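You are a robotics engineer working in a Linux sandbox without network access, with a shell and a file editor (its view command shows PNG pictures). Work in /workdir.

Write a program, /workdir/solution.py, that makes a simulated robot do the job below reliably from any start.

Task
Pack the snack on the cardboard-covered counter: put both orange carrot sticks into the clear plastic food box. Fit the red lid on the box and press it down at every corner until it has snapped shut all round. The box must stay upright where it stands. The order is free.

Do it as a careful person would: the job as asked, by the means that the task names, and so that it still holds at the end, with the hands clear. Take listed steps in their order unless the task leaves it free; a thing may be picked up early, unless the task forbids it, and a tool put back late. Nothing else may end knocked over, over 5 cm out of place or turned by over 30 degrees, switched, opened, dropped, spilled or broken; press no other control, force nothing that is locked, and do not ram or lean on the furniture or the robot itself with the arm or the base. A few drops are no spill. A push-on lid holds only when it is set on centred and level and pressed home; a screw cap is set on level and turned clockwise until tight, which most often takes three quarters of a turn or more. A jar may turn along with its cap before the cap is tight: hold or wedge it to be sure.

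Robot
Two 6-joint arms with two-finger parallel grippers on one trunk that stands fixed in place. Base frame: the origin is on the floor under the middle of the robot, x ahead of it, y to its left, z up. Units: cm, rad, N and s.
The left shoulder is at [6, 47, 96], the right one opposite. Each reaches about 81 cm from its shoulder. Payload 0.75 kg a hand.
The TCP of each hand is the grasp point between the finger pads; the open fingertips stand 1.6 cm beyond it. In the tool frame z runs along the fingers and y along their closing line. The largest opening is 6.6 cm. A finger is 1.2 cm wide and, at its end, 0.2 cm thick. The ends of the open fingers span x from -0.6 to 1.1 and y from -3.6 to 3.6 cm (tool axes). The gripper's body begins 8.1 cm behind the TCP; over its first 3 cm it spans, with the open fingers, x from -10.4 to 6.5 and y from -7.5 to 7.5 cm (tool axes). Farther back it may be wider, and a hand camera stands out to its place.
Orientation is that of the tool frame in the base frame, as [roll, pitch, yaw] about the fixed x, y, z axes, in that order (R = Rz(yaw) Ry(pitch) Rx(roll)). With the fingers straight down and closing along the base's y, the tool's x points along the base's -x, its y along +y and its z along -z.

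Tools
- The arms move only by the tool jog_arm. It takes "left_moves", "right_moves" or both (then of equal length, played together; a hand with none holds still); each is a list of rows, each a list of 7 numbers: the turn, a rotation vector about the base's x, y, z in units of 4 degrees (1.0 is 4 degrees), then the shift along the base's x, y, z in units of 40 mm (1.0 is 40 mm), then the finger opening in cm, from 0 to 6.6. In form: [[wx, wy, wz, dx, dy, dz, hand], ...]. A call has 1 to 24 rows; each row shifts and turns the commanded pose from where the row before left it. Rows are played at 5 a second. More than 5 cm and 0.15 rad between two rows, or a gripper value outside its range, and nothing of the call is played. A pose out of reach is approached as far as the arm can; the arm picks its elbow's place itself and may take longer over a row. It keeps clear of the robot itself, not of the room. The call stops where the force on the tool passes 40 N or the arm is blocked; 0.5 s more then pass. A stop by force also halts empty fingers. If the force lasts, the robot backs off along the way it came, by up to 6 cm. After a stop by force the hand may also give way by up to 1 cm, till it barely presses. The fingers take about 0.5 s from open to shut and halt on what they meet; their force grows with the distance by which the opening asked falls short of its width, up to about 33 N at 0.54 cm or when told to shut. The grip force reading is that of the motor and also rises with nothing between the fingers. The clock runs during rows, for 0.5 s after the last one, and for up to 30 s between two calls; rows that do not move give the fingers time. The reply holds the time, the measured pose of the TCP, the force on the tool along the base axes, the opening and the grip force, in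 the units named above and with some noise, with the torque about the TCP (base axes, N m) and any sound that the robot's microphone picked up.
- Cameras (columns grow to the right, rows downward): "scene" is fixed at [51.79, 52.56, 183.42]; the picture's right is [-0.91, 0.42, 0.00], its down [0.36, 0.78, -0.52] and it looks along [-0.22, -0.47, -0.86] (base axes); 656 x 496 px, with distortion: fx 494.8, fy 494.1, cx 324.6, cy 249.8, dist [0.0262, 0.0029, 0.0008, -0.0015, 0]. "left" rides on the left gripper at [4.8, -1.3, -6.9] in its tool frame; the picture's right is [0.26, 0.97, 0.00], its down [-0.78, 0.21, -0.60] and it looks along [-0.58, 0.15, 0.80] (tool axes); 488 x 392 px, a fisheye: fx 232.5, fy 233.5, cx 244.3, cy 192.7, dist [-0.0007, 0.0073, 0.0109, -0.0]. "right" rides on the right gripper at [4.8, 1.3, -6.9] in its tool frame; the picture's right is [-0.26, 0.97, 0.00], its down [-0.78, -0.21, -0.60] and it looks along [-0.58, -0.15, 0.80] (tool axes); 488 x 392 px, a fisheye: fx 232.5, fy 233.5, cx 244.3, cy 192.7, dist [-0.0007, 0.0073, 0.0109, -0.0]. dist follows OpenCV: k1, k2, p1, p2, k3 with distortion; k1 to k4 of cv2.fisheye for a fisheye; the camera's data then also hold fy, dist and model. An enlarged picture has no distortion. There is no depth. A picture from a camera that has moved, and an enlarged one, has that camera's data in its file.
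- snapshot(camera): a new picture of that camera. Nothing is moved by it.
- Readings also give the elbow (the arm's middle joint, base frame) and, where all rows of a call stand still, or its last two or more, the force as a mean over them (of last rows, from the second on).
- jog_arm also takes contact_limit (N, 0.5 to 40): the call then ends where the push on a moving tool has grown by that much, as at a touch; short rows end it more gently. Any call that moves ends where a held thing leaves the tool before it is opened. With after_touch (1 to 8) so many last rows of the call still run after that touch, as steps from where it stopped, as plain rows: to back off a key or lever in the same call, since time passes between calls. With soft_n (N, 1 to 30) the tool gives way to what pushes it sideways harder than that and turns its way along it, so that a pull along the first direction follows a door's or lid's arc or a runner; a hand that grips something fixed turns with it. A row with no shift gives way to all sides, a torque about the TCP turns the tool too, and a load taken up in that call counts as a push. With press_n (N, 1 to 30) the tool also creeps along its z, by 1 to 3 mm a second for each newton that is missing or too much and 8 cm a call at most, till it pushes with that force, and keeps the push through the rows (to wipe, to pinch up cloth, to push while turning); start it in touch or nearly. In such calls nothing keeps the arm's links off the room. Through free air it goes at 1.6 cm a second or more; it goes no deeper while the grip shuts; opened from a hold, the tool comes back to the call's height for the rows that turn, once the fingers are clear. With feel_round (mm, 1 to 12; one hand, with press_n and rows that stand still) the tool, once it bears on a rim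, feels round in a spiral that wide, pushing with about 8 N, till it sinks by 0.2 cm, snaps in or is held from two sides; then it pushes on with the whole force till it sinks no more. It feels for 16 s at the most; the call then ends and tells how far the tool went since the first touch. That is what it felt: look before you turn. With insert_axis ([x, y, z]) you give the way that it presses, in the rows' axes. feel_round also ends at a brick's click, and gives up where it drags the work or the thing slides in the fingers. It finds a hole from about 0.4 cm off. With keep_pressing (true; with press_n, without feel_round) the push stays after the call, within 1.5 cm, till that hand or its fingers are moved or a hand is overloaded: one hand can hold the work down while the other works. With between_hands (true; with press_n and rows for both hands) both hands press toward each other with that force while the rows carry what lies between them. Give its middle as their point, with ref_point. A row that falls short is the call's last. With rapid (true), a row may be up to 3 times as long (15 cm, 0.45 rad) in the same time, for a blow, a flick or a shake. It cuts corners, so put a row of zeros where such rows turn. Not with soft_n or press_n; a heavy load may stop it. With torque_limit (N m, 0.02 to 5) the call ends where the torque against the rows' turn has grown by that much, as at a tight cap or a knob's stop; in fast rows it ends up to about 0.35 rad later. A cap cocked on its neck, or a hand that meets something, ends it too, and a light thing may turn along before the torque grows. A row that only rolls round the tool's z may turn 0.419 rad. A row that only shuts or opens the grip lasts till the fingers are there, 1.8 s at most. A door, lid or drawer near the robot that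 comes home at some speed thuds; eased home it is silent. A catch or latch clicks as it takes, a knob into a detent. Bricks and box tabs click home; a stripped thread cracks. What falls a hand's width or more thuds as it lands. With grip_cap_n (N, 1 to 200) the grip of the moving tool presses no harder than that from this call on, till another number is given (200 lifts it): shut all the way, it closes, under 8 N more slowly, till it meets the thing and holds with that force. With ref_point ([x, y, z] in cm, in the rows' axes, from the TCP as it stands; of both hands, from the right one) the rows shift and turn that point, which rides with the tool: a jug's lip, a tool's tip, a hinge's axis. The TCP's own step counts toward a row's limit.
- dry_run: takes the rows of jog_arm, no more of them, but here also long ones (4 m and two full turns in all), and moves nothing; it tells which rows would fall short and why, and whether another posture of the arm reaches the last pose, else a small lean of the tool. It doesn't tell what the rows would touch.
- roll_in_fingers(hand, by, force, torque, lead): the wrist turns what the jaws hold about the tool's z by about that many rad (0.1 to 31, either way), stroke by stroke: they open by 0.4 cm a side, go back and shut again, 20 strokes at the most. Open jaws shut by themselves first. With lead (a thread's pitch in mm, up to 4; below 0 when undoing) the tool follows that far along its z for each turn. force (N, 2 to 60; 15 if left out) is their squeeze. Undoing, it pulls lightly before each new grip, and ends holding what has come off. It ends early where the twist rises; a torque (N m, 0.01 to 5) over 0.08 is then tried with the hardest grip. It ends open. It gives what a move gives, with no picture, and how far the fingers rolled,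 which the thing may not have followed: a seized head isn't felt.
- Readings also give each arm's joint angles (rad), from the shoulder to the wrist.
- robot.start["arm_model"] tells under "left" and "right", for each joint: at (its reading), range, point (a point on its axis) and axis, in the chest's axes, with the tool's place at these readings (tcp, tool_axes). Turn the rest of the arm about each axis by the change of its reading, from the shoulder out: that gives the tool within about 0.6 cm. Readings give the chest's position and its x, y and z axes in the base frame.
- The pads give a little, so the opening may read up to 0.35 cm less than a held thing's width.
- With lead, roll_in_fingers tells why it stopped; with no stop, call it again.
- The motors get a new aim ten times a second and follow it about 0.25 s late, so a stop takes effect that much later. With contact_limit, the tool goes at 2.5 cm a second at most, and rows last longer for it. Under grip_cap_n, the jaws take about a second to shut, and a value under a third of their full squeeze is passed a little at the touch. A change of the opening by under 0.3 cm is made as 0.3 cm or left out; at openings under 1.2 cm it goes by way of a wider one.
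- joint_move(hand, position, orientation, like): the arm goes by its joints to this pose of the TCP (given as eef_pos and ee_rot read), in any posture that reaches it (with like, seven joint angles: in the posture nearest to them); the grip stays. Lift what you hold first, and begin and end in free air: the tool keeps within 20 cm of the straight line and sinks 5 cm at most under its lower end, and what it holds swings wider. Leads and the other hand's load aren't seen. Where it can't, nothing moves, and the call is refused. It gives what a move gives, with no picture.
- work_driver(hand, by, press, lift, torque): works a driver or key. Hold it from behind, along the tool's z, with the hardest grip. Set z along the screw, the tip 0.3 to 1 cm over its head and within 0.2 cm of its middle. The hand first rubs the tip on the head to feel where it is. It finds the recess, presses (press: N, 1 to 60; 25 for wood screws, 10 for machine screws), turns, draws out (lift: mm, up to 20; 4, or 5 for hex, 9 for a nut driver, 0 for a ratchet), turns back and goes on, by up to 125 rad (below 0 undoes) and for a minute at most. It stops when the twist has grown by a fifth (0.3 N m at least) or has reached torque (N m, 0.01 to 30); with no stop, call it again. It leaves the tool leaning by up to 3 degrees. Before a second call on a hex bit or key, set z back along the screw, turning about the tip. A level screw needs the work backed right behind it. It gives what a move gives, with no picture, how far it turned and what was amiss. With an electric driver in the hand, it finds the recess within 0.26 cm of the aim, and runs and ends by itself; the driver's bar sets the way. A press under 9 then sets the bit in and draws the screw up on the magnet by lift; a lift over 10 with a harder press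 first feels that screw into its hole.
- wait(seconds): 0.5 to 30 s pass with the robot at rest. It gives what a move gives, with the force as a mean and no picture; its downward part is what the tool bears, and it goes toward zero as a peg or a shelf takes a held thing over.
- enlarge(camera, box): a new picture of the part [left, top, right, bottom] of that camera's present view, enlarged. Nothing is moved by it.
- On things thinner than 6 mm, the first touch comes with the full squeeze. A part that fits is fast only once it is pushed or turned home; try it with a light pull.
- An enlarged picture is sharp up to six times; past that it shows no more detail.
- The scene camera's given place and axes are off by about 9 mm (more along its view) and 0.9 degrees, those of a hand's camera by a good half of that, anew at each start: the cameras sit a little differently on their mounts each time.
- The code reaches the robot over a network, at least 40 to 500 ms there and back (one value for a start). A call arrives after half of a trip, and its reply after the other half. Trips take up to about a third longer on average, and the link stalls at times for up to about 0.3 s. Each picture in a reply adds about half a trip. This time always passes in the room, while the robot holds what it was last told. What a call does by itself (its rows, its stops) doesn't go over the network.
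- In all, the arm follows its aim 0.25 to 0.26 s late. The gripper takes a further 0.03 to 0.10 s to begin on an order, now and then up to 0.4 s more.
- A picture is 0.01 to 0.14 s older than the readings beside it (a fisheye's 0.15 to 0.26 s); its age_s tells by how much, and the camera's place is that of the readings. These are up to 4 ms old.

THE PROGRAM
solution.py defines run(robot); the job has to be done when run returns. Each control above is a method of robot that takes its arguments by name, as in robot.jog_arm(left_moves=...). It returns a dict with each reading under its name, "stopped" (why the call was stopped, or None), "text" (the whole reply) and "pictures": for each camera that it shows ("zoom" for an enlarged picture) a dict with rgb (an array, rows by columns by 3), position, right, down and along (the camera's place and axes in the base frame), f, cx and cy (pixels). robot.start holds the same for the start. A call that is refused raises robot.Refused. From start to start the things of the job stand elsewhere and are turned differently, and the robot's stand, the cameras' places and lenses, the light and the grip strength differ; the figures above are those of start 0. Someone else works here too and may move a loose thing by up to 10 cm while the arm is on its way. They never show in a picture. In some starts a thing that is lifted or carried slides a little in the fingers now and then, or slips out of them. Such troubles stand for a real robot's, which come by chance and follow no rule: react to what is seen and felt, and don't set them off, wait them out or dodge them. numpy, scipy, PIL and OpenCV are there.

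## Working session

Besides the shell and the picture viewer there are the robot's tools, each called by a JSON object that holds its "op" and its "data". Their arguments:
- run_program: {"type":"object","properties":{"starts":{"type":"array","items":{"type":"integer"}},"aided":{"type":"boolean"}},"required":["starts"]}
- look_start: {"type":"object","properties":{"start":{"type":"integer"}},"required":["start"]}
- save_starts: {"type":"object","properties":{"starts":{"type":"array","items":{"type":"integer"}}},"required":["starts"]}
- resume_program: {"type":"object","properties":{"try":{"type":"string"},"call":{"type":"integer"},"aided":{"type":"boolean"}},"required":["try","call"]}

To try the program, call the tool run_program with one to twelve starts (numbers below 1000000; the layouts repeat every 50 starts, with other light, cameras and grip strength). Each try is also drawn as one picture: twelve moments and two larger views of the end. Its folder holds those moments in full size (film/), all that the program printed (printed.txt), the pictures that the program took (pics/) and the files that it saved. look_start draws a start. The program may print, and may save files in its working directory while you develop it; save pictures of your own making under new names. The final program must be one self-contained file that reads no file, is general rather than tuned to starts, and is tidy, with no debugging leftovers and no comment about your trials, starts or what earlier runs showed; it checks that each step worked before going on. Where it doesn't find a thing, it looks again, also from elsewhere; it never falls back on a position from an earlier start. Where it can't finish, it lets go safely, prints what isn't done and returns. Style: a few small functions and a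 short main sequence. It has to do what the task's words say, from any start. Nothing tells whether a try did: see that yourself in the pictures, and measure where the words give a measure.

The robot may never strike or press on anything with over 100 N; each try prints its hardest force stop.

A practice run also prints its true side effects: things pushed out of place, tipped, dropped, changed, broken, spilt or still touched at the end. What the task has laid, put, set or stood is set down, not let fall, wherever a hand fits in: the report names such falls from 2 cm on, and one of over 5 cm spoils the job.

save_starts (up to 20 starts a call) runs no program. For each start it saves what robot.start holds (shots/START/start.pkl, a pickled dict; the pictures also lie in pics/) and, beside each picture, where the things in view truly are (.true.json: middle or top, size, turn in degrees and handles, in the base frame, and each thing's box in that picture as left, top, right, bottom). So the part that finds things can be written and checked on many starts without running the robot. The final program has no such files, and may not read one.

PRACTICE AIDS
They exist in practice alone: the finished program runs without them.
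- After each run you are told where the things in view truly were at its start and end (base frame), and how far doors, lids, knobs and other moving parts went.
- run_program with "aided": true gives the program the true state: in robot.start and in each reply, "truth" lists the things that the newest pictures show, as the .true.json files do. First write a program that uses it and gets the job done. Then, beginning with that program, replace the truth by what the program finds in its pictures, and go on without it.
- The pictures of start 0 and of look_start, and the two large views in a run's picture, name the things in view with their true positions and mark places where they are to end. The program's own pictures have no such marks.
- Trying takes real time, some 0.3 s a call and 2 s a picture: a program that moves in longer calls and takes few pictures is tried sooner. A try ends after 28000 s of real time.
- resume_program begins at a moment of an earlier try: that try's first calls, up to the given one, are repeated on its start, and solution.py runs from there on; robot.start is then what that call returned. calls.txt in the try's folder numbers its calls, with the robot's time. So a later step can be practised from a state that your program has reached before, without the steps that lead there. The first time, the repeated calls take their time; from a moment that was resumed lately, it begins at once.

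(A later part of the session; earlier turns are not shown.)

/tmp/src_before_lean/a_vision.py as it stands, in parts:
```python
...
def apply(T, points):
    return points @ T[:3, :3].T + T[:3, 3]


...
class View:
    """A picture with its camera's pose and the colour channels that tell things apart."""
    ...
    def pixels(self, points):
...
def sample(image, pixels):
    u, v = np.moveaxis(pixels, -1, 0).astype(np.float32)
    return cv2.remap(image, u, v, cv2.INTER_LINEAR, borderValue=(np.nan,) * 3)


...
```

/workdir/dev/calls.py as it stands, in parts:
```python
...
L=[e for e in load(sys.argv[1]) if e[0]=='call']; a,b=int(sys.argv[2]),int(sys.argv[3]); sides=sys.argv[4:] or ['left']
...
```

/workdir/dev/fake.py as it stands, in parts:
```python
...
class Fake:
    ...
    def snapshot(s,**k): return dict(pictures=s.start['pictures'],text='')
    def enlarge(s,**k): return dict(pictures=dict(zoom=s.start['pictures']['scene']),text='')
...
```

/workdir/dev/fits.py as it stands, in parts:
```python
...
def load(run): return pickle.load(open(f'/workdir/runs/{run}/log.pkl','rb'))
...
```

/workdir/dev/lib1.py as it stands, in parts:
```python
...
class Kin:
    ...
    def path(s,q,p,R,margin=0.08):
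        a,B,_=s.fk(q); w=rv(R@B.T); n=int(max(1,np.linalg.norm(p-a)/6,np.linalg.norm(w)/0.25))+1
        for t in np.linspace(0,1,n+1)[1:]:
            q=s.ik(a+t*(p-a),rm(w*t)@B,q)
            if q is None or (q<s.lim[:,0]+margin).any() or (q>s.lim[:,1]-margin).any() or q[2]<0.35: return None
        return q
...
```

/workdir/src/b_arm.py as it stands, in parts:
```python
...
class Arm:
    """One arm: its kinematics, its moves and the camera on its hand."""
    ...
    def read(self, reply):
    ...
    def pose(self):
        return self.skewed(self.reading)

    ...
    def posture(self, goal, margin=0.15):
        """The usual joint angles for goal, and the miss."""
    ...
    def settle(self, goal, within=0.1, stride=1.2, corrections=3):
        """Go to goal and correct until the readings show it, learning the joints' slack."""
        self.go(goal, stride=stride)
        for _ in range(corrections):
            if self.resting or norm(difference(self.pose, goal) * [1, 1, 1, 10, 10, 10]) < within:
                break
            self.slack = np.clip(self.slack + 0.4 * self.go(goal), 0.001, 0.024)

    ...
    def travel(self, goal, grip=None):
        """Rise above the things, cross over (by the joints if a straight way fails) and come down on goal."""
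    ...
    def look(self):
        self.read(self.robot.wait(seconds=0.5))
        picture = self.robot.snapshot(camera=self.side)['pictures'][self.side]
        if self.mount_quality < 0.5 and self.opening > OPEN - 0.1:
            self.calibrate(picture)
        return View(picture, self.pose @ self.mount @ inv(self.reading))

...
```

```bash
cd /workdir; cat src/a_vision.py; ls runs/050_start133/ runs/050_start133/pics | head -60
```

```text
"""Pack two carrot sticks into the clear box, set the red lid on it and press it shut.

Poses are 4x4 matrices in the base frame (cm). A thing's frame lies in the middle of its
top, x along its length. Things are found by templates and measured by fitting outlines.
"""
from collections import namedtuple
from itertools import product

import cv2
import numpy as np
from numpy.linalg import inv, norm
from scipy.optimize import least_squares
from scipy.spatial.transform import Rotation

COUNTER = 91.5  # height of the counter
RIM = COUNTER + 6.1  # top of the box
SEATED = 0.8  # top of the lid above the rim when it sits on the box
TIP = 1.57  # fingertips beyond the TCP
OPEN = 6.6
CELL = 0.2  # grid of the plan views


class Trouble(Exception):
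    """A step that did not work."""


# ---------------------------------------------------------------- geometry

def pose(position=(0, 0, 0), rotation=np.eye(3)):
    T = np.eye(4)
    T[:3, :3], T[:3, 3] = rotation, position
    return T


def shift(x=0, y=0, z=0):
    return pose((x, y, z))


def turn(axes, degrees):
    return pose(rotation=Rotation.from_euler(axes, degrees, degrees=True).as_matrix())


def twist(v):
    return pose(v[:3], cv2.Rodrigues(np.array(v[3:], float))[0])


def apply(T, points):
    return points @ T[:3, :3].T + T[:3, 3]


def difference(A, B):
    """Shift and rotation vector that lead from pose A to pose B, in base axes."""
    return np.r_[B[:3, 3] - A[:3, 3], cv2.Rodrigues(B[:3, :3] @ A[:3, :3].T)[0].ravel()]


def moved(T, v):
    """Pose T shifted and turned about its own origin by v, given in base axes."""
    return pose(T[:3, 3] + v[:3], twist(v)[:3, :3] @ T[:3, :3])


def raised(T, height):
    return shift(z=height) @ T


def apart(A, B):
    """Distance between two poses, seen from above."""
    return norm(A[:2, 3] - B[:2, 3])


def heading(T):
    return np.degrees(np.arctan2(T[1, 0], T[0, 0]))


def slope(T):
    return np.degrees(np.arccos(min(1, abs(T[2, 2]))))


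def level(T):
    return shift(*T[:3, 3]) @ turn('z', heading(T))


def outside(points, half_length, half_width, radius):
    """Signed distance from a rounded rectangle, seen from above."""
    q = np.abs(points[..., :2]) - [half_length - radius, half_width - radius]
    return norm(np.maximum(q, 0), axis=-1) + np.minimum(q.max(-1), 0) - radius


def ring(half_length, half_width, radius, z):
    a = np.linspace(0, np.pi / 2, 6)
    corner = np.c_[half_length + radius * (np.cos(a) - 1), half_width + radius * (np.sin(a) - 1), 0 * a + z]
    return np.vstack([corner * [x, y, 1] for x in (1, -1) for y in (1, -1)])


def block(xs, ys, zs):
    return np.array(list(product(xs, ys, zs)), float)


# parts: convex point sets; colour: the picture channel that is high inside; blur: how far off
# its edge may be seen; size: half length, half width and corner radius; tops: heights to try
Shape = namedtuple('Shape', 'name parts colour contrast blur size tops')
FLAP = block((8.3, 8.52), (-2.48, 2.48), (-0.66, -2.75))
FINGER = np.vstack([block((0, 0.98), (3.28, 3.33), [TIP]), block((-0.6, 1.68), (3.28, 4.4), [-1.5])])
CAP = np.vstack([ring(8.5 - d, 4.89 - d, 2.98 - d, z) for d, z in ((0.52, 0), (0.21, -0.11), (0, -0.35), (0, -1.8))])
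FLANGE = np.vstack([ring(8.1, 4.47, 2.5, 0), ring(8.1, 4.47, 2.5, -0.35)])
TUB = np.vstack([ring(7.72, 4.09, 2.12, -0.35), ring(7.19, 3.56, 2.12, -5.65), ring(6.89, 3.26, 1.82, -6.1)])
STICK = np.vstack([ring(5 - d, 0.585 - d, 0.3 - d, -0.55 + z * s)
                   for d, z in ((0.29, 0.54), (0.09, 0.45), (0, 0.24)) for s in (1, -1)])
LID = Shape('lid', [CAP, FLAP, FLAP * [-1, 1, 1]], 'red', 0.6, 0.1, (8.5, 4.89, 2.98), [COUNTER + 2.7, RIM + SEATED])
BOX = Shape('box', [FLANGE, TUB], 'pale', 0.06, 0.1, (8.1, 4.47, 2.5), RIM + np.array([0, 1, -1, 2, -2]))
CARROT = Shape('carrot stick', [STICK], 'orange', 0.3, 0.35, (5, 0.7, 0.2), [COUNTER + 1.1])
FINGERS = Shape('fingers', [FINGER, FINGER * [1, -1, 1]], 'dark', 0.3, 0.1, None, None)


# ---------------------------------------------------------------- pictures

def balanced(r, g, b):
    """The channels of a picture without the colour cast that shows on the cardboard."""
    cardboard = (r > 80) & (b > 0.5 * r) & (b < 0.88 * r) & (np.abs(2 * g - r - b) < 0.14 * r)
    return r, *(c * usual / np.percentile(np.append((c / r)[cardboard], usual), 40) for c, usual in ((g, 0.84), (b, 0.7)))


class View:
    """A picture with its camera's pose and the colour channels that tell things apart."""

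    def __init__(self, picture, correction=np.eye(4)):
        self.picture, self.correction = picture, correction
        axes = np.c_[picture['right'], picture['down'], picture['along']]
        self.pose = correction @ pose(picture['position'], Rotation.from_matrix(axes).as_matrix())
        self.rgb = cv2.GaussianBlur(picture['rgb'].astype(np.float32), (0, 0), 0.8)
        r, g, b = balanced(*self.rgb.transpose(2, 0, 1) + 8)
        self.colour = dict(pale=b / r, dark=1 - np.tanh((r / 110) ** 2),
                           red=np.tanh((np.minimum(r - 3 * g + 2 * b, 2 * (r - g)) - 18) / r / 0.3),
                           orange=np.clip(np.minimum(0.56 * r - b, 2 * (g - b) - 0.15 * r) / r / 0.2, 0, 1))
        white, near = np.minimum(g, b), np.ones((int(picture['f'] / 24) | 1,) * 2)
        streak = (white > 185) & (cv2.morphologyEx(white, cv2.MORPH_TOPHAT, near) > 25)
        self.colour['glare'] = np.where(streak, 0.9, self.colour['red'])
        opaque = (self.colour['red'] > 0.3) | (self.colour['orange'] > 0.3) | (r < 60)
        self.colour['pale'][cv2.dilate(np.uint8(opaque), np.ones((5, 5))) > 0] = np.nan

    def pixels(self, points):
        x, y, z = apply(inv(self.pose), points).T
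        p, k = self.picture, self.picture.get('dist', np.zeros(5))
        if p.get('model') == 'fisheye':
            t = np.arctan2(np.hypot(x, y), z)
            m = t * np.polyval([*k[3::-1], 1], t * t) / (np.hypot(x, y) + 1e-9)
        else:
            z = np.maximum(z, 1e-3)
            m = np.polyval([k[1], k[0], 1], (x * x + y * y) / (z * z)) / z
        return np.c_[p['cx'] + p['f'] * x * m, p['cy'] + p.get('fy', p['f']) * y * m]

    def scale(self, point):
        """Pixels per cm at that point."""
        return self.picture['f'] / norm(point - self.pose[:3, 3])

    def plan(self, colour, centre, half):
        """A channel laid onto the level plane through centre, and the places of its cells."""
        xs, ys = (c + np.arange(-h, h, CELL) for c, h in zip(centre, half))
        grid = np.stack(np.broadcast_arrays(xs[None], ys[:, None], centre[2]), -1)
        image = cv2.GaussianBlur(self.colour[colour], (0, 0), 0.4 * CELL * self.scale(centre))
        return sample(image, self.pixels(grid.reshape(-1, 3)).reshape(len(ys), -1, 2)), grid


def sample(image, pixels):
    u, v = np.moveaxis(pixels, -1, 0).astype(np.float32)
    return cv2.remap(image, u, v, cv2.INTER_LINEAR, borderValue=(np.nan,) * 3)


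def directions(image, floor):
    """Directions of an image's slopes, with and without sign; slopes under floor fade out."""
    dy, dx = np.nan_to_num(np.gradient(image))
    dx, dy = (dx, dy) / np.sqrt(dx * dx + dy * dy + floor * floor)
    return [dx, dy, dx * dx - dy * dy, 2 * dx * dy]


def search(view, shape, centre, half):
    """The best (pose, score) matches of a level shape's border, with its top within half of centre."""
    below, band = {'pale': (0.15, 0.25), 'red': (0.8, 1.5), 'orange': (0.5, 0.7)}[shape.colour]
    n, headings = 52, np.arange(0, 180, 4)
    image, grid = view.plan(shape.colour, np.subtract(centre, [0, 0, below]), np.add(half, n * CELL))
    layers = directions(image, 0.004) if shape is BOX else [np.nan_to_num(image)]
    cells = CELL * block(range(-n, n + 1), range(-n, n + 1), [0])[:, [1, 0, 2]]
    scores = []
    for angle in headings:
        d = outside(apply(turn('z', -angle), cells), *shape.size).reshape(2 * n + 1, -1)
        inner, outer = (d < 0) & (d > -band), (d > 0) & (d < band)
        if shape is BOX:
            kernels = [k * (inner | outer) / (inner | outer).sum() / 2 for k in directions(-d, 1e-6)]
        else:
            kernels = [inner / inner.sum() - outer / outer.sum()]
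        scores.append(sum(cv2.filter2D(a, -1, k) for a, k in zip(layers, kernels))[n:-n, n:-n])
    scores, grid, found = np.array(scores), grid[n:-n, n:-n], []
    for _ in range(4 if shape is CARROT or max(half) > 20 else 2):
        k, j, i = np.unravel_index(scores.argmax(), scores.shape)
        T = shift(*grid[j, i, :2], centre[2]) @ turn('z', headings[k])
        found.append((T, scores[k, j, i]))
        scores[:, outside(apply(inv(T), grid), *((5.5, 1.1, 1) if shape is CARROT else [max(half) / 15] * 3)) < 0] = -1
    return found


def outline(shape, T, whole_flange=False):
    """Points and directions on the silhouette, in the shape's frame; T is its pose in the camera."""
    def flat(points):
        p = apply(T, points)
        return np.float32(1000 * p[:, :2] / np.maximum(p[:, 2:], 0.5))

    hulls = [part[cv2.convexHull(flat(part), returnPoints=False)[:, 0]] for part in shape.parts]
    points, ways = [], []
    for i, hull in enumerate(hulls):
        sides = np.roll(hull, -1, 0) - hull
        ends = np.r_[0, np.cumsum(norm(sides, axis=1))]
        along = np.arange(0, ends[-1], 0.25)
        k = np.searchsorted(ends, along, 'right') - 1
        d = sides[k] / np.diff(ends)[k, None]
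        p = hull[k] + d * (along - ends[k])[:, None]
        covers = [flat(h) for h in hulls[:i] + ([] if whole_flange else hulls[i + 1:])]
        seen = [all(cv2.pointPolygonTest(c, uv, False) < 0 for c in covers) for uv in flat(p).tolist()]
        points.append(p[seen])
        ways.append(d[seen])
    return np.vstack(points), np.vstack(ways)


def edges(view, shape, T, reach):
    """For each outline point: the picture's edge within reach (cm), its normal, its weight, and if it is in view."""
    points, ways = outline(shape, inv(view.pose) @ T, shape is BOX and reach < 0.25)
    at = view.pixels(apply(T, points))
    tangent = view.pixels(apply(T, points + 0.01 * ways)) - at
    tangent /= norm(tangent, axis=1, keepdims=True) + 1e-12
    normal = tangent[:, ::-1] * [1, -1]
    scale = view.scale(T[:3, 3])
    span = int(max(2, reach * scale))
    offsets = np.arange(-span - 3, span + 4)

    def across(image):
        return np.mean([sample(image, (at + a * tangent)[:, None] + offsets[:, None] * normal[:, None])
                        for a in (-1.5, 0, 1.5)], 0)

    colour = across(view.colour[shape.colour])
    if shape is LID:  # glare can whiten the rounded edge of its top
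        colour = np.where(points[:, 2:] > -0.5, across(view.colour['glare']), colour)
    drop = np.nan_to_num(colour[:, 1:-5] - colour[:, 5:-1]) / shape.contrast
    if shape.colour == 'pale':
        steep = np.nan_to_num(colour[:, 1:-3] - colour[:, 3:-1])
        if reach >= 0.25:  # the outermost of its outlines has nothing pale beyond it
            paler = np.nan_to_num(colour[:, 6:] - np.fmin.accumulate(colour[:, :5:-1], 1)[:, ::-1])
            drop = np.minimum(drop, 1) * np.clip(1 - paler / 0.04, 0.15, 1)
    else:
        rgb = across(view.rgb)
        steep = np.nan_to_num(norm(rgb[:, 1:-3] - rgb[:, 3:-1], axis=2))
        inside, beyond = np.nan_to_num(colour[:, :-6]), np.nan_to_num(colour[:, 6:])
        drop = np.minimum(drop, 1.3) * np.clip(0.4 + 3 * inside, 0, 1) * np.clip(1 - 1.5 * beyond, 0, 1)
    a, b, c = steep[:, :-2], steep[:, 1:-1], steep[:, 2:]
    weight = np.minimum(drop, 1) * ((drop > 0.15) & (b >= a) & (b > c) & (b > 0))
    merit = weight * np.abs(b) ** 0.15 * np.exp(-0.5 * (offsets[3:-3] / span) ** 2)
    best = np.arange(len(at)), merit.argmax(1)
    offset = (offsets[3:-3] + 0.5 * (a - c) / np.minimum(a - 2 * b + c, -1e-9))[best] * (weight[best] > 0)
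    return points, at + normal * offset[:, None], normal / scale, weight[best], ~np.isnan(colour).any(1)


def agreement(view, shape, T, beyond=(0, 0)):
    """How much of the outline (or of its part beyond that x and y) lies on edges in the picture, 0 to 1."""
    points, at, normal, weight, in_view = edges(view, shape, T, 1.2 * shape.blur)
    near = np.abs(((view.pixels(apply(T, points)) - at) * normal).sum(1)) < shape.blur
    part = (np.abs(points[:, :2]) >= beyond).all(1)
    return np.sum(weight * near * part) / np.sqrt(part.sum() * max(np.sum(in_view * part), 0.4 * part.sum()) + 1)


def descend(view, shape, rough, guess, reach, doubt):
    """Fit an outline from coarse to fine, at first with the rough shape."""
    def misfit(T):
        return ((view.pixels(apply(T, points)) - at) * normal).sum(1)

    T, stiffness = guess, 1 / np.r_[doubt[:3], np.radians(doubt[3:])] ** 2
    for span in np.geomspace(reach, 1.2 * shape.blur, 9)[np.r_[0, 0, 0:9]]:
        points, at, normal, weight, _ = edges(view, shape if span < 0.25 else rough, T, span)
        for tolerance in np.maximum(shape.blur / 2, span * 0.7 ** np.arange(1, 5)):
            r = misfit(T)
            J = np.array([misfit(T @ twist(d)) - r for d in 1e-4 * np.eye(6)]) / 1e-4
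            W = J * weight / (1 + (r / tolerance) ** 2) / max(shape.blur, tolerance) ** 2
            pull = W @ r + stiffness * difference(np.eye(4), inv(guess) @ T)
            T = T @ twist(-np.linalg.solve(W @ J.T + np.diag(stiffness), pull))
    return T, agreement(view, shape, T)


def fit(view, shape, guess, reach, doubt=(3, 3, 3, 10, 10, 10)):
    """The pose whose outline matches the picture, and the quality of the match (0 to 1).

    reach: how far off the guess's outline may be (cm); doubt: its spread (cm, degrees).
    The box is clear and shows several outlines, so its flange is also tried by itself.
    """
    starts = [BOX, BOX._replace(parts=[FLANGE])] if shape is BOX else [shape]
    return max((descend(view, shape, rough, guess, reach, doubt) for rough in starts), key=lambda result: result[1])


def rate(view, shape, guess, score):
    """The fitted pose of a template match, and its merit (0 to 1)."""
    T, quality = fit(view, shape, guess, 1.2, (2, 2, 0.4 if shape is CARROT else 2, 6, 6, 6))
    if shape is BOX:  # its round corners tell it from pale slabs
        quality, score = min(quality, 2 * agreement(view, shape, T, (6.25, 2.6))), 1.6 * score
    if shape is LID:  # its flaps tell which way up it is
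        quality = (quality + agreement(view, shape, T, (8, 0))) / 2
    return T, quality * min(1, 1.25 * score) / (1 + (slope(T) / (45 if shape is LID else 20)) ** 2)


def sightings(view, shape, middle, half):
    """The likely (pose, merit) of a shape within half of middle, the best first."""
    wide, found, distinct = max(half) > 20, [], []
    ways_up = [np.eye(4), shift(z=-2.7) @ turn('x', 180)] if shape is LID and not wide else [np.eye(4)]
    for top in shape.tops[:2 if wide else None]:
        matches = search(view, shape, np.r_[middle, top], half)
        found += [rate(view, shape, guess @ way, score) for guess, score in matches if score > 0.2 for way in ways_up]
    for T, merit in sorted(found, key=lambda entry: -entry[1]):
        if all(apart(T, other) > 3 for other, _ in distinct):
            distinct.append((T, merit))
            if half[0] < 20: print('    sight', shape.name, six(T), 'm %.2f' % merit)
    return distinct
runs/050_start133/:
calls.txt
film
film.png
log.pkl
out.txt
pics
printed.txt
solution.py

runs/050_start133/pics:
000_left.json
000_left.png
000_right.json
000_right.png
000_scene.json
000_scene.png
004_scene.json
004_scene.png
008_right.json
008_right.png
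011_right.json
011_right.png
013_scene.json
013_scene.png
017_left.json
017_left.png
021_left.json
021_left.png
026_left.json
026_left.png
029_left.json
029_left.png
045_left.json
045_left.png
048_left.json
048_left.png
056_left.json
056_left.png
070_right.json
070_right.png
073_scene.json
073_scene.png
077_right.json
077_right.png
081_right.json
081_right.png
086_left.json
086_left.png
091_right.json
091_right.png
095_right.json
095_right.png
100_left.json
100_left.png
104_left.json
104_left.png
109_right.json
109_right.png
114_left.json
```

```bash
cd /workdir; grep -n "stick plan" runs/050_start133/out.txt | head -12; ls runs/050_start133/film; python3 - <<'E'
from PIL import Image
import glob
fs=['runs/050_start133/pics/045_left.png','runs/050_start133/pics/048_left.png']
ims=[Image.open(f).convert('RGB').resize((732,588)) for f in fs]
f=sorted(glob.glob('runs/050_start133/film/*'))
print(f)
a=Image.open(f[2]).convert('RGB'); print(a.size)
w,h=a.size
c=a.crop((int(w*0.1),int(h*0.25),int(w*0.6),int(h*0.8))).resize((900,750))
W=Image.new('RGB',(1464,1340)); W.paste(ims[0],(0,0)); W.paste(ims[1],(732,0)); W.paste(c,(0,588)); W.save('v/a.png')
E
```

```text
14:  stick plan 4.1 [ -0.85   1.28  21.08   0.84  -0.72   0.44  -1.27   6.26 -10.94] -0.04503031984689798
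15:  stick plan 29.0 [ -4.04  -2.47  -7.92   1.96   0.02   2.38 -34.57  32.07  33.7 ] -0.08191517016390426
16:  stick plan 2.8 [  2.68  -2.22  27.3   -0.85  -1.36   0.61  -4.19  -8.22 -17.81] -0.025286105236044132
17:  stick plan 25.2 [ -1.9   12.24 -12.96   1.16  -0.24   2.48 -16.24   6.    11.12] -0.09754807953850886
23:  stick plan 3.1 [ -0.     0.    -0.    -0.62  -1.44   0.81  -1.63 -10.98 -18.41] -0.02661827478931364
24:  stick plan 52.9 [ -0.     0.    -0.    17.5    0.41   2.    -6.84 -27.46   4.87] -0.02911784651985147
00_0s.png
01_52s.png
02_102s.png
03_181s.png
04_290s.png
05_473s.png
06_740s.png
07_917s.png
08_1144s.png
09_1342s.png
10_1572s.png
11_1887s.png
['runs/050_start133/film/00_0s.png', 'runs/050_start133/film/01_52s.png', 'runs/050_start133/film/02_102s.png', 'runs/050_start133/film/03_181s.png', 'runs/050_start133/film/04_290s.png', 'runs/050_start133/film/05_473s.png', 'runs/050_start133/film/06_740s.png', 'runs/050_start133/film/07_917s.png', 'runs/050_start133/film/08_1144s.png', 'runs/050_start133/film/09_1342s.png', 'runs/050_start133/film/10_1572s.png', 'runs/050_start133/film/11_1887s.png']
(640, 400)
```

View /workdir/v/a.png

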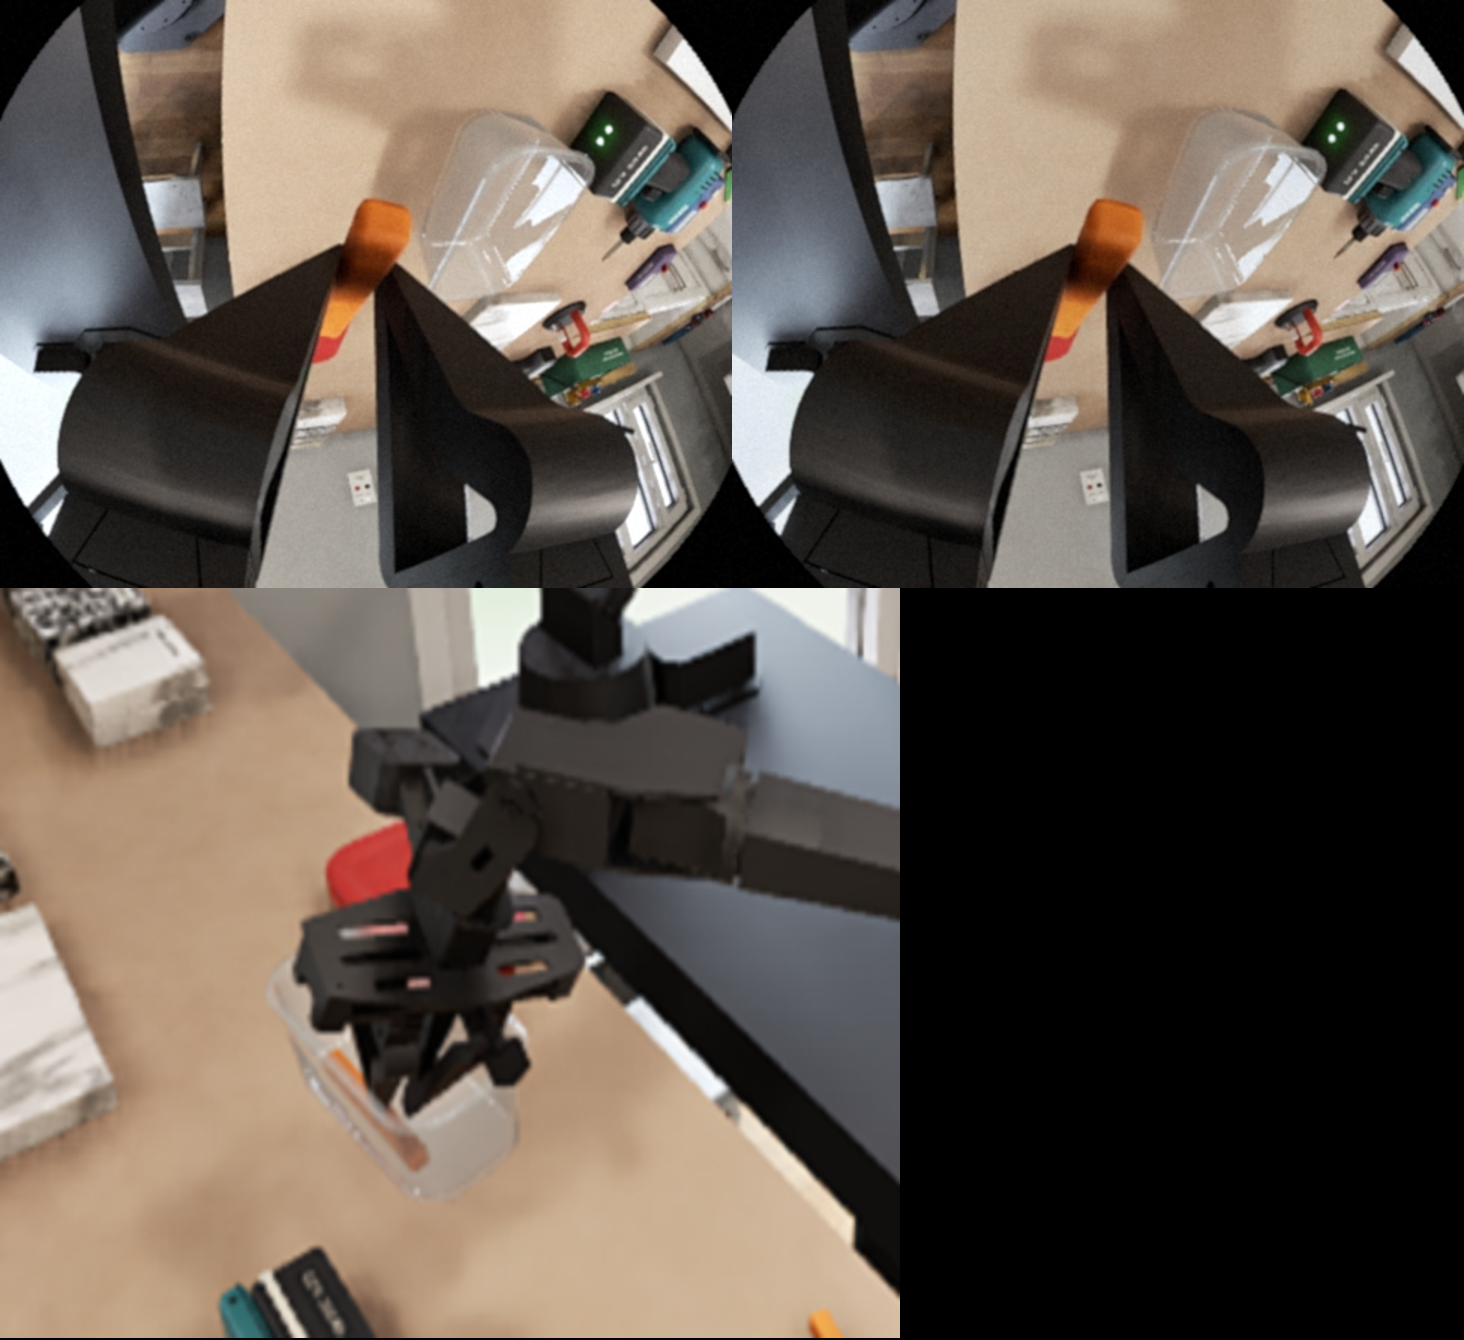

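```bash
cd /workdir; cat dev/calls.py; ls runs | sed 's/_start.*//' | uniq -c | tr '\n' ' '; cat > dev/t90.py <<'E'
import sys,pickle,glob,os
sys.path.insert(0,'/workdir')
import numpy as np
from scipy.spatial.transform import Rotation as R
np.set_printoptions(precision=2,suppress=True,linewidth=200)
for d in sorted(glob.glob('/workdir/runs/*')):
    if int(os.path.basename(d)[:3])<int(sys.argv[1]) or not os.path.exists(d+'/log.pkl'): continue
    try: L=[e for e in pickle.load(open(d+'/log.pkl','rb')) if e[0]=='call']
    except Exception as e: continue
    for i,e in enumerate(L):
        if e[1]!='jog_arm': continue
        for side in ('left','right'):
            m=e[2].get(side+'_moves')
            if m and abs(m[-1][6]-2.1)<1e-6 and not np.any(np.array(m)[:,:6]) :
                r=e[3]
                def box(r):
                    b=[x for x in r.get('truth',[]) if x['name']=='food box']
                    return b[0] if b else None
                b=box(r); 
                if b is None or i+2>=len(L): continue
                b2=box(L[i+1][3]) or b; b0=box(L[i-1][3]) or b; b00=None
                for k in range(i-1,0,-1):
                    if L[k][1]=='snapshot': b00=box(L[k][3]); break
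                b00=b00 or b
                Rb=R.from_euler('z',b['yaw'],degrees=True).as_matrix()
                p=Rb.T@(np.array(r[side+'_eef_pos'])-[*b['centre'][:2],97.6]); Rt=Rb.T@R.from_euler('xyz',r[side+'_ee_rot']).as_matrix()
                print(os.path.basename(d),i,side[0],'o %.2f'%r[side+'_opening'],'ff %.1f'%r[side+'_finger_force'],p,'z',Rt[:,2],'y',Rt[:,1],'in',np.subtract(b0['centre'],b00['centre']),b0['yaw']-b00['yaw'],'op',np.subtract(b['centre'],b0['centre']),'up',np.subtract(b2['centre'],b['centre']))
E
python3 dev/t90.py 30
```

```text
from fits import *
L=[e for e in load(sys.argv[1]) if e[0]=='call']; a,b=int(sys.argv[2]),int(sys.argv[3]); sides=sys.argv[4:] or ['left']
for i in range(a,min(b+1,len(L))):
    _,name,k,r=L[i]
    if 'left_eef_pos' not in r: print(i,name); continue
    n=len(k.get('left_moves',k.get('right_moves',[])))
    print(i,name[:3],n,r['t'],*[f"{s[0]} {np.array(r[s+'_eef_pos'])} {np.array(r[s+'_joint angles'])[[0,1,3,4,5,6]]} F{np.array(r[s+'_force']).round()} o{r[s+'_opening']}" for s in sides],[' '.join(map(str,(t['name'][:1],*t['centre'],int(t['yaw']),t['tilt']))) for t in r.get('truth',[]) if t['name'] in ('food box','lid')] if len(sys.argv)<6 else '',r['stopped'] or '')
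      1 003       1 004       1 005       1 006       1 007       1 008       3 009       1 010       4 011      12 012       1 013      12 014       1 015       1 016       4 017       4 018       6 019       6 020       8 021       1 022       1 023       1 024       8 025      10 026       8 029       1 030       1 031       1 032       1 033       1 034       1 035       1 036       8 037       1 038       1 039       1 040       1 041      10 042      10 043       1 044       1 045       1 046      10 047       1 048       1 049      12 050 042_start104 49 l o 2.05 ff 0.1 [ 1.11  0.48 -3.83] z [-0.14  0.09 -0.99] y [ 0.03 -0.99 -0.1 ] in [ 0.2 -0.1  0. ] -1.0 op [0.2 0.3 0. ] up [-0.1  0.   0. ]
042_start104 90 l o 2.09 ff 0.0 [ 1.02 -0.42 -2.87] z [-0.17  0.05 -0.98] y [ 0.01 -1.   -0.05] in [0. 0. 0.] 0.0 op [0.1 0.  0. ] up [0. 0. 0.]
042_start106 80 l o 2.07 ff 0.1 [-0.37  0.76 -3.82] z [-0.08  0.01 -1.  ] y [-0.05 -1.   -0.01] in [0. 0. 0.] 0.0 op [0. 0. 0.] up [0. 0. 0.]
042_start106 169 l o 2.07 ff 0.0 [-0.6   0.4  -2.99] z [-0.06 -0.   -1.  ] y [-0.05 -1.    0.  ] in [0. 0. 0.] 0.0 op [0. 0. 0.] up [0. 0. 0.]
042_start108 43 l o 1.73 ff 0.0 [ 0.77  0.65 -4.23] z [ 0.12  0.05 -0.99] y [0.07 1.   0.06] in [ 0.1 -0.1  0. ] 0.0 op [-0.1  0.2  0. ] up [ 0.1 -0.1  0. ]
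042_start108 85 l o 2.09 ff 0.1 [ 0.11  0.22 -3.25] z [-0.01  0.02 -1.  ] y [0.05 1.   0.02] in [0. 0. 0.] 0.0 op [0. 0. 0.] up [0. 0. 0.]
042_start110 49 l o 2.09 ff 0.1 [-2.18  0.55 -3.55] z [ 0.25  0.05 -0.97] y [0.03 1.   0.05] in [ 0.  -0.2  0. ] 0.0 op [-0.3  0.1  0. ] up [0. 0. 0.]
042_start110 103 l o 2.09 ff 0.0 [-1.18  0.04 -2.4 ] z [ 0.3   0.01 -0.95] y [0.02 1.   0.02] in [0. 0. 0.] 0.0 op [0. 0. 0.] up [0. 0. 0.]
042_start112 43 l o 2.07 ff 0.0 [ 0.02 -0.17 -4.09] z [ 0.09 -0.03 -1.  ] y [ 0.    1.   -0.03] in [0. 0. 0.] 0.0 op [0. 0. 0.] up [0. 0. 0.]
042_start112 82 l o 2.07 ff 0.1 [ 0.   -0.13 -2.34] z [ 0.09 -0.04 -1.  ] y [-0.    1.   -0.04] in [0. 0. 0.] 0.0 op [0. 0. 0.] up [0. 0. 0.]
042_start114 49 l o 2.08 ff 0.1 [-0.72 -0.39 -3.84] z [ 0.09  0.01 -1.  ] y [-0.04 -1.   -0.01] in [0. 0. 0.] 0.0 op [0. 0. 0.] up [0. 0. 0.]
042_start114 89 l o 2.08 ff 0.1 [-1.18 -0.14 -3.66] z [ 0.1   0.02 -0.99] y [-0.03 -1.   -0.02] in [0. 0. 0.] 0.0 op [-0.2  0.5  0. ] up [0. 0. 0.]
042_start116 49 l o 1.95 ff 0.0 [ 0.6   0.72 -3.93] z [-0.37  0.18 -0.91] y [0.07 0.98 0.17] in [ 0.  -0.1  0. ] 0.0 op [-0.1  0.   0. ] up [-0.5  0.4  0. ]
042_start116 101 l o 2.05 ff 0.0 [ 1.67  0.51 -3.03] z [-0.23  0.19 -0.96] y [ 0.   -0.98 -0.2 ] in [-0.2  0.1  0. ] 1.0 op [-0.4  0.   0.1] up [-0.1  0.1 -0.1]
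042_start119 45 l o 1.99 ff 0.0 [ 0.01  0.71 -3.86] z [-0.04 -0.04 -1.  ] y [-0.02  1.   -0.04] in [ 0.6 -0.4  0. ] 0.0 op [-0.2  0.5  0. ] up [-0.1  0.2  0. ]
042_start119 85 l o 1.99 ff 0.0 [ 0.07 -0.18 -3.8 ] z [-0.02 -0.13 -0.99] y [-0.04  0.99 -0.13] in [-0.1  0.7  0. ] 2.0 op [-0.3  1.4  0. ] up [-0.1  0.   0. ]
042_start122 179 l o 2.06 ff 0.1 [-4.1  -1.24 -4.04] z [-0.43 -0.26 -0.86] y [-0.03 -0.95  0.31] in [0.4 0.4 0. ] 1.0 op [-0.2  0.2  0. ] up [0. 0. 0.]
042_start124 46 l o 1.98 ff 0.1 [ 0.47  0.09 -4.11] z [-0.01  0.02 -1.  ] y [-0.02  1.    0.02] in [ 0.3 -0.3  0. ] 0.0 op [0.1 0.3 0. ] up [0. 0. 0.]
042_start124 85 l o 2.10 ff 0.0 [ 1.08  0.73 -2.64] z [ 0.    0.03 -1.  ] y [-0.02  1.    0.03] in [0. 0. 0.] 0.0 op [0. 0. 0.] up [0. 0. 0.]
043_start106 41 l o 1.74 ff 0.0 [-0.48  0.9  -4.08] z [-0.06  0.01 -1.  ] y [-0.04 -1.   -0.  ] in [0. 0. 0.] 0.0 op [0.3 0.  0.1] up [-0.2  0.  -0.1]
043_start106 82 l o 2.07 ff 0.0 [-0.87  0.61 -3.03] z [-0.04 -0.   -1.  ] y [-0.05 -1.    0.  ] in [0. 0. 0.] 0.0 op [0. 0. 0.] up [0. 0. 0.]
043_start109 46 l o 2.04 ff 0.0 [ 0.47 -0.06 -3.89] z [-0.07 -0.07 -1.  ] y [-0.02  1.   -0.07] in [0. 0. 0.] 0.0 op [-0.1  0.4  0. ] up [0. 0. 0.]
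043_start109 88 l o 2.03 ff 0.1 [ 0.28  0.38 -2.79] z [-0.07 -0.06 -1.  ] y [-0.03  1.   -0.06] in [0. 0. 0.] 0.0 op [-0.1  0.2  0. ] up [0. 0. 0.]
043_start111 47 l o 2.10 ff 0.5 [ 1.68 -0.26 -3.82] z [-0.14 -0.06 -0.99] y [ 0.08  0.99 -0.07] in [ 0.1 -0.1  0. ] -1.0 op [0. 0. 0.] up [0. 0. 0.]
043_start111 97 l o 2.09 ff 0.2 [ 0.7   0.28 -2.47] z [-0.27  0.05 -0.96] y [-0.06 -1.   -0.03] in [0. 0. 0.] 0.0 op [0.1 0.  0. ] up [0. 0. 0.]
043_start114 46 l o 2.08 ff 0.0 [-1.11 -0.13 -3.88] z [ 0.07  0.01 -1.  ] y [-0.04 -1.   -0.02] in [0. 0. 0.] 0.0 op [-0.2  0.4  0. ] up [0. 0. 0.]
043_start114 87 l o 2.10 ff 0.8 [-1.55 -0.63 -2.79] z [ 0.09  0.01 -1.  ] y [-0.03 -1.   -0.01] in [0. 0. 0.] 0.0 op [0. 0. 0.] up [0. 0. 0.]
043_start117 45 l o 1.98 ff 0.1 [-0.02 -0.59 -3.94] z [-0.01  0.04 -1.  ] y [-0.03 -1.   -0.04] in [0. 0. 0.] 0.0 op [-0.3 -0.1  0. ] up [0.1 0.  0. ]
043_start117 85 l o 2.10 ff 0.1 [ 0.24  0.06 -3.25] z [-0.    0.06 -1.  ] y [-0.02 -1.   -0.06] in [0. 0. 0.] 0.0 op [0. 0. 0.] up [0. 0. 0.]
043_start120 43 l o 2.08 ff 0.0 [ 0.19  0.46 -3.88] z [ 0.07  0.19 -0.98] y [-0.04 -0.98 -0.19] in [-0.3  0.2  0. ] 1.0 op [-0.3  0.2  0. ] up [-0.1  0.1  0. ]
043_start120 89 l o 2.08 ff 0.1 [ 0.54  0.17 -3.13] z [ 0.11  0.17 -0.98] y [0.04 0.98 0.17] in [0. 0. 0.] 0.0 op [0. 0. 0.] up [0. 0. 0.]
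043_start122 54 l o 1.93 ff 0.0 [-3.71 -1.5  -4.09] z [-0.44 -0.29 -0.85] y [ 0.03 -0.95  0.3 ] in [-0.2  0.2  0. ] 1.0 op [0.  0.1 0. ] up [0.  0.1 0. ]
043_start122 107 l o 2.06 ff 0.1 [ 2.38 -1.66 -3.91] z [ 0.15 -0.34 -0.93] y [-0.01 -0.94  0.34] in [ 0.4 -0.1  0. ] -3.0 op [-0.3  0.5  0. ] up [0.1 0.  0. ]
043_start123 42 l o 2.06 ff 0.1 [ 0.94  0.15 -4.48] z [-0.02  0.04 -1.  ] y [0.02 1.   0.04] in [0. 0. 0.] 0.0 op [0. 0. 0.] up [0.  0.1 0. ]
043_start123 81 l o 2.06 ff 0.1 [ 0.95  0.26 -4.05] z [-0.04  0.04 -1.  ] y [0.02 1.   0.04] in [0. 0. 0.] 0.0 op [0. 0. 0.] up [0. 0. 0.]
043_start125 48 l o 2.08 ff 0.0 [ 0.63 -0.13 -3.86] z [-0.02 -0.03 -1.  ] y [ 0.03  1.   -0.03] in [0. 0. 0.] 1.0 op [0.2 0.4 0. ] up [0. 0. 0.]
043_start125 91 l o 2.08 ff 0.0 [ 1.3   0.08 -2.79] z [-0.01 -0.04 -1.  ] y [ 0.02  1.   -0.04] in [ 0.  -0.1  0. ] 0.0 op [0. 0. 0.] up [0.  0.1 0. ]
043_start126 49 l o 1.94 ff 0.0 [ 1.23  0.71 -4.25] z [-0.33  0.23 -0.92] y [0.01 0.97 0.24] in [-0.1  0.   0. ] 0.0 op [0.  0.3 0. ] up [-0.1  0.2  0. ]
043_start126 101 l o 2.05 ff 0.2 [ 1.91  0.35 -2.84] z [-0.19  0.28 -0.94] y [ 0.17 -0.93 -0.31] in [0. 0. 0.] 0.0 op [-0.2  0.2  0. ] up [0. 0. 0.]
050_start127 48 l o 2.07 ff 0.0 [-2.27  1.61 -2.45] z [ 0.29  0.36 -0.89] y [0.27 0.86 0.44] in [ 0.  -0.1  0. ] 0.0 op [-0.3  0.6  0. ] up [0. 0. 0.]
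050_start127 95 l o 2.07 ff 0.0 [-3.79  0.93 -1.84] z [ 0.18  0.37 -0.91] y [-0.3  -0.86 -0.41] in [0.  0.  0.1] 0.0 op [-0.2  0.5  0.2] up [-0.1  0.2 -0.3]
050_start128 50 l o 2.08 ff 0.0 [-0.03  0.42 -4.03] z [-0.02  0.06 -1.  ] y [-0.   -1.   -0.06] in [0. 0. 0.] 0.0 op [-0.1  0.4  0. ] up [0. 0. 0.]
050_start128 92 l o 2.09 ff 0.0 [-0.4  -0.29 -2.64] z [-0.04  0.07 -1.  ] y [ 0.01 -1.   -0.07] in [0. 0. 0.] 0.0 op [-0.1  0.2  0. ] up [0. 0. 0.]
050_start129 54 l o 2.09 ff 0.0 [ 1.06 -1.78 -3.49] z [ 0.31 -0.33 -0.89] y [-0.09 -0.94  0.31] in [ 0.  -0.2  0. ] 1.0 op [0. 0. 0.] up [0. 0. 0.]
050_start129 104 l o 2.09 ff 0.0 [-1.68 -1.97 -1.57] z [ 0.36 -0.33 -0.87] y [-0.06 -0.94  0.33] in [0. 0. 0.] 0.0 op [0. 0. 0.] up [0. 0. 0.]
050_start130 43 l o 1.98 ff 0.0 [ 0.94 -0.25 -4.05] z [-0.17  0.05 -0.98] y [-0.02 -1.   -0.04] in [ 0.1 -0.2  0. ] 0.0 op [0.1 0.2 0. ] up [-0.1  0.2  0. ]
050_start130 91 l o 2.08 ff 0.1 [ 0.15 -0.45 -3.11] z [-0.2  -0.03 -0.98] y [-0.03 -1.    0.03] in [0. 0. 0.] 0.0 op [0. 0. 0.] up [0. 0. 0.]
050_start131 46 l o 2.05 ff 0.0 [ 1.22  0.43 -4.16] z [-0.01  0.01 -1.  ] y [-0.    1.    0.01] in [ 0.  -0.1  0. ] 0.0 op [0.  0.4 0. ] up [-0.1  0.1  0. ]
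050_start131 87 l o 2.09 ff 0.2 [ 1.05  0.75 -4.15] z [-0.01  0.03 -1.  ] y [-0.01  1.    0.03] in [0. 0. 0.] 0.0 op [0. 0. 0.] up [-0.1  0.1  0. ]
050_start132 50 l o 2.07 ff 0.1 [ 0.04  1.27 -3.34] z [ 0.39  0.3  -0.87] y [ 0.04 -0.95 -0.31] in [ 0.  -0.1  0. ] 0.0 op [-0.2  0.3  0. ] up [0. 0. 0.]
050_start132 104 l o 2.07 ff 0.0 [-3.06  1.12 -3.69] z [ 0.04  0.29 -0.96] y [ 0.01 -0.96 -0.29] in [ 0.  -0.2  0. ] 0.0 op [0.  0.4 0. ] up [0.  0.1 0. ]
050_start133 49 l o 1.71 ff 0.1 [-0.89  1.01 -2.69] z [ 0.37  0.34 -0.87] y [0.21 0.87 0.43] in [0.  0.1 0. ] 2.0 op [-0.1  0.3  0.1] up [-0.6  0.2  5.8]
050_start134 49 l o 2.04 ff 0.1 [ 0.84 -0.1  -3.83] z [-0.15 -0.04 -0.99] y [ 0.08 -1.    0.03] in [ 0.1 -0.8  0. ] 1.0 op [-0.1  0.1  0. ] up [-0.2  0.2  0. ]
050_start134 99 l o 2.08 ff 0.0 [ 0.53 -0.01 -3.83] z [-0.18  0.   -0.98] y [ 0.1  -1.   -0.02] in [0. 0. 0.] 0.0 op [0. 0. 0.] up [0.  0.1 0. ]
050_start135 49 l o 2.11 ff 0.1 [-0.57  0.61 -3.95] z [-0.05 -0.01 -1.  ] y [-0.03  1.   -0.01] in [ 0.2 -0.2  0. ] 1.0 op [-0.3 -0.1  0. ] up [-0.1  0.1  0. ]
050_start135 92 l o 2.11 ff 0.1 [-0.55  0.09 -3.5 ] z [ 0.04 -0.01 -1.  ] y [-0.04  1.   -0.01] in [0. 0. 0.] 0.0 op [0. 0. 0.] up [0. 0. 0.]
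050_start136 47 l o 1.92 ff 0.1 [-1.48  0.14 -4.06] z [ 0.19 -0.03 -0.98] y [ 0.03  1.   -0.02] in [0. 0. 0.] 0.0 op [0.2 0.1 0. ] up [-0.1  0.   0. ]
050_start136 93 l o 2.07 ff 0.1 [-0.92  0.95 -3.06] z [ 0.23 -0.03 -0.97] y [-0.01  1.   -0.04] in [0. 0. 0.] 0.0 op [-0.1  0.   0. ] up [-0.1  0.2  0. ]
050_start137 53 l o 2.07 ff 0.0 [-0.21  1.52 -3.59] z [ 0.01  0.3  -0.95] y [-0.02 -0.95 -0.3 ] in [ 0.4 -0.2  0. ] 2.0 op [-0.2  0.3  0. ] up [-0.1  0.1  0. ]
050_start137 103 l o 2.07 ff 0.1 [ 0.62  0.98 -3.05] z [-0.16  0.28 -0.95] y [ 0.08 -0.95 -0.3 ] in [0. 0. 0.] 0.0 op [0.1 0.  0. ] up [0. 0. 0.]
050_start138 49 l o 2.02 ff 0.0 [ 1.   -0.39 -3.98] z [ 0.15 -0.15 -0.98] y [ 0.03  0.99 -0.14] in [ 0.3 -0.3  0. ] 0.0 op [-0.3  0.2  0. ] up [0.  0.2 0. ]
050_start138 94 l o 2.07 ff 0.0 [ 1.   -0.71 -4.05] z [ 0.12 -0.1  -0.99] y [ 0.07  0.99 -0.1 ] in [ 0.  -0.1  0. ] 0.0 op [-0.4  0.5  0. ] up [0.  0.1 0. ]
```

```bash
cd /workdir; cat mk.sh; cat > /tmp/exp_finger.py <<'E'


def run(robot):
    import pickle
    arm = Arm(robot, 'left'); out = []
    cam = np.array(robot.start['pictures']['scene']['position'])
    at = np.array([44., 22, 118]); d = (cam - at) / norm(cam - at)
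    z = np.array([0.7, -0.7, 0]); z = z - d * (z @ d); z /= norm(z)
    for name, opening in (('x', 1.6), ('y', 1.6)):
        if name == 'x': x = d; y = np.cross(z, x)
        else: y = d; x = np.cross(y, z)
        T = pose(at, np.c_[x, y, z])
        print(name, arm.posture(T))
        arm.travel(T, opening); arm.settle(T); arm.look()
        v = View(robot.snapshot(camera='scene')['pictures']['scene'])
        c = v.pixels(apply(arm.pose, np.array([[0, 0, -4.]])))[0]
        p = robot.enlarge(camera='scene', box=[int(c[0] - 70), int(c[1] - 70), int(c[0] + 70), int(c[1] + 70)])['pictures']['zoom']
        out.append((arm.pose, arm.opening, p))
    pickle.dump(out, open('finger.pkl', 'wb'))
E
cat src/a_vision.py src/b_arm.py /tmp/exp_finger.py > solution.py
```

```text
# mk.sh exp RUN
(cat src/a_vision.py src/b_arm.py src/c_task.py src/z_spy.py; echo "RUN = '$2'"; cat dev/$1.py) > solution.py
```

{"op": "run_program", "data": {"starts": [0], "aided": true}}

```text
start 0: the program ran to its end; ended at 33 s after 18 calls; force stops 0; side effects: none; picture: runs/051_start0/film.png
truly, at the start (base frame, cm): carrot stick middle [54.4, 26.8, 92.0], turned 124.0 degrees; food box middle [46.7, 11.0, 94.5], turned -11.0 degrees; carrot stick middle [44.8, 39.0, 92.0], turned -25.0 degrees; countertop sample middle [48.0, -58.5, 94.5], turned -90.0 degrees; countertop sample middle [48.0, -58.6, 92.5], turned -92.0 degrees; countertop sample middle [48.1, -71.1, 94.5], turned -90.0 degrees; countertop sample middle [48.1, -71.2, 92.5], turned -87.0 degrees; lid middle [41.0, -17.0, 93.3], turned -90.0 degrees; battery pack middle [61.9, 11.0, 94.1], turned -90.0 degrees; outer right hinge screw middle [64.7, 23.6, 94.6], slid to 0.0 (shut 0.0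, open 1.2)
truly, at the end (base frame, cm): carrot stick middle [54.4, 26.8, 92.0], turned 124.0 degrees; food box middle [46.7, 11.0, 94.5], turned -11.0 degrees; carrot stick middle [44.8, 39.0, 92.0], turned -25.0 degrees; countertop sample middle [48.0, -58.5, 94.5], turned -90.0 degrees; countertop sample middle [48.0, -58.6, 92.5], turned -92.0 degrees; battery pack middle [61.9, 11.0, 94.1], turned -90.0 degrees; outer right hinge screw middle [64.7, 23.6, 94.6], slid to 0.0 (shut 0.0, open 1.2); inner right hinge screw middle [64.7, 28.4, 94.6], slid to 0.0 (shut 0.0, open 1.2); right door hinge middle [66.8, 26.0, 93.8], slid to -0.0 (shut 0.0, open 0.8); countertop sample middle [48.1, -71.1, 94.5], turned -90.0 degrees; countertop sample middle [48.1, -71.2, 92.5], turned -87.0 degrees; lid middle [41.0, -17.0, 93.3], turned -90.0 degrees; cordless driver trigger middle [73.1, 8.2, 94.1], slid to -0.0 (shut 0.0, open 0.8); cordless driver middle [72.2, 9.3, 94.1], turned -90.0 degrees; hinged cabinet door middle [74.0, 39.0, 92.4], turned -90.0 degrees
truly, parts that move: outer right hinge screw slides from 0 (shut) to 12 (open) mm: 0 at the start, 0 to 0 on the way, 0 at the end; inner right hinge screw slides from 0 (shut) to 12 (open) mm: 0 at the start, 0 to 0 on the way, 0 at the end; right door hinge slides from 0 (shut) to 8 (open) mm: -0 at the start, -0 to -0 on the way, -0 at the end; cordless driver trigger slides from 0 (shut) to 8 (open) mm: -0 at the start, -0 to -0 on the way, -0 at the end; driver direction switch turns from 0 (shut) to 50 (open) degrees: 0 at the start, 0 to 0 on the way, 0 at the end
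x (array([ 0.49526745, -0.22973058,  2.2367715 ,  2.81954357,  0.67292511,
        0.69860371]), np.float64(1.5353794971401539e-06))
y (array([ 0.64497102, -0.25137224,  2.22827191, -2.90433   ,  0.58914744,
        1.78587605]), np.float64(1.5121284611658337))
```

```bash
cd /workdir; cat > dev/t91.py <<'E'
import pickle,sys,numpy as np,cv2
exec(open('/workdir/src/a_vision.py').read())
out=pickle.load(open('/workdir/runs/051_start0/finger.pkl','rb'))
ims=[]
for k,(T,o,p) in enumerate(out):
    v=View(p); print(o,p['rgb'].shape, inv(T)@np.r_[v.pose[:3,3],1])
    a=np.arange(-9,9,0.025); b=np.arange(-12,4,0.025)
    A,B=np.meshgrid(a,b)
    P=np.stack([0*A,A,B],-1) if k==0 else np.stack([A,0*A,B],-1)
    im=sample(p['rgb'].astype(np.float32),v.pixels(apply(T,P.reshape(-1,3))).reshape(len(b),-1,2))
    im=np.ascontiguousarray(np.uint8(np.clip(np.nan_to_num(im)/255,0,1)**0.6*255))
    for i in range(-9,9):
        cv2.line(im,(int((i+9)*40),0),(int((i+9)*40),640),(0,255,0) if i==0 else (120,120,255),1); cv2.putText(im,str(i),(int((i+9)*40)+2,12),0,0.4,(255,255,0))
    for i in range(-12,4):
        cv2.line(im,(0,int((i+12)*40)),(720,int((i+12)*40)),(0,255,0) if i==0 else (120,120,255),1); cv2.putText(im,str(i),(2,int((i+12)*40)+12),0,0.4,(255,255,0))
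    ims.append(im)
cv2.imwrite('/workdir/v/a.png',np.hstack(ims)[...,::-1])
E
python3 dev/t91.py
```

```text
1.58 (502, 656, 3) [7.26110443e+01 4.14601870e-02 1.30480395e-01 1.00000000e+00]
1.58 (502, 656, 3) [ 0.31046369 72.52951516  3.44858555  1.        ]
```

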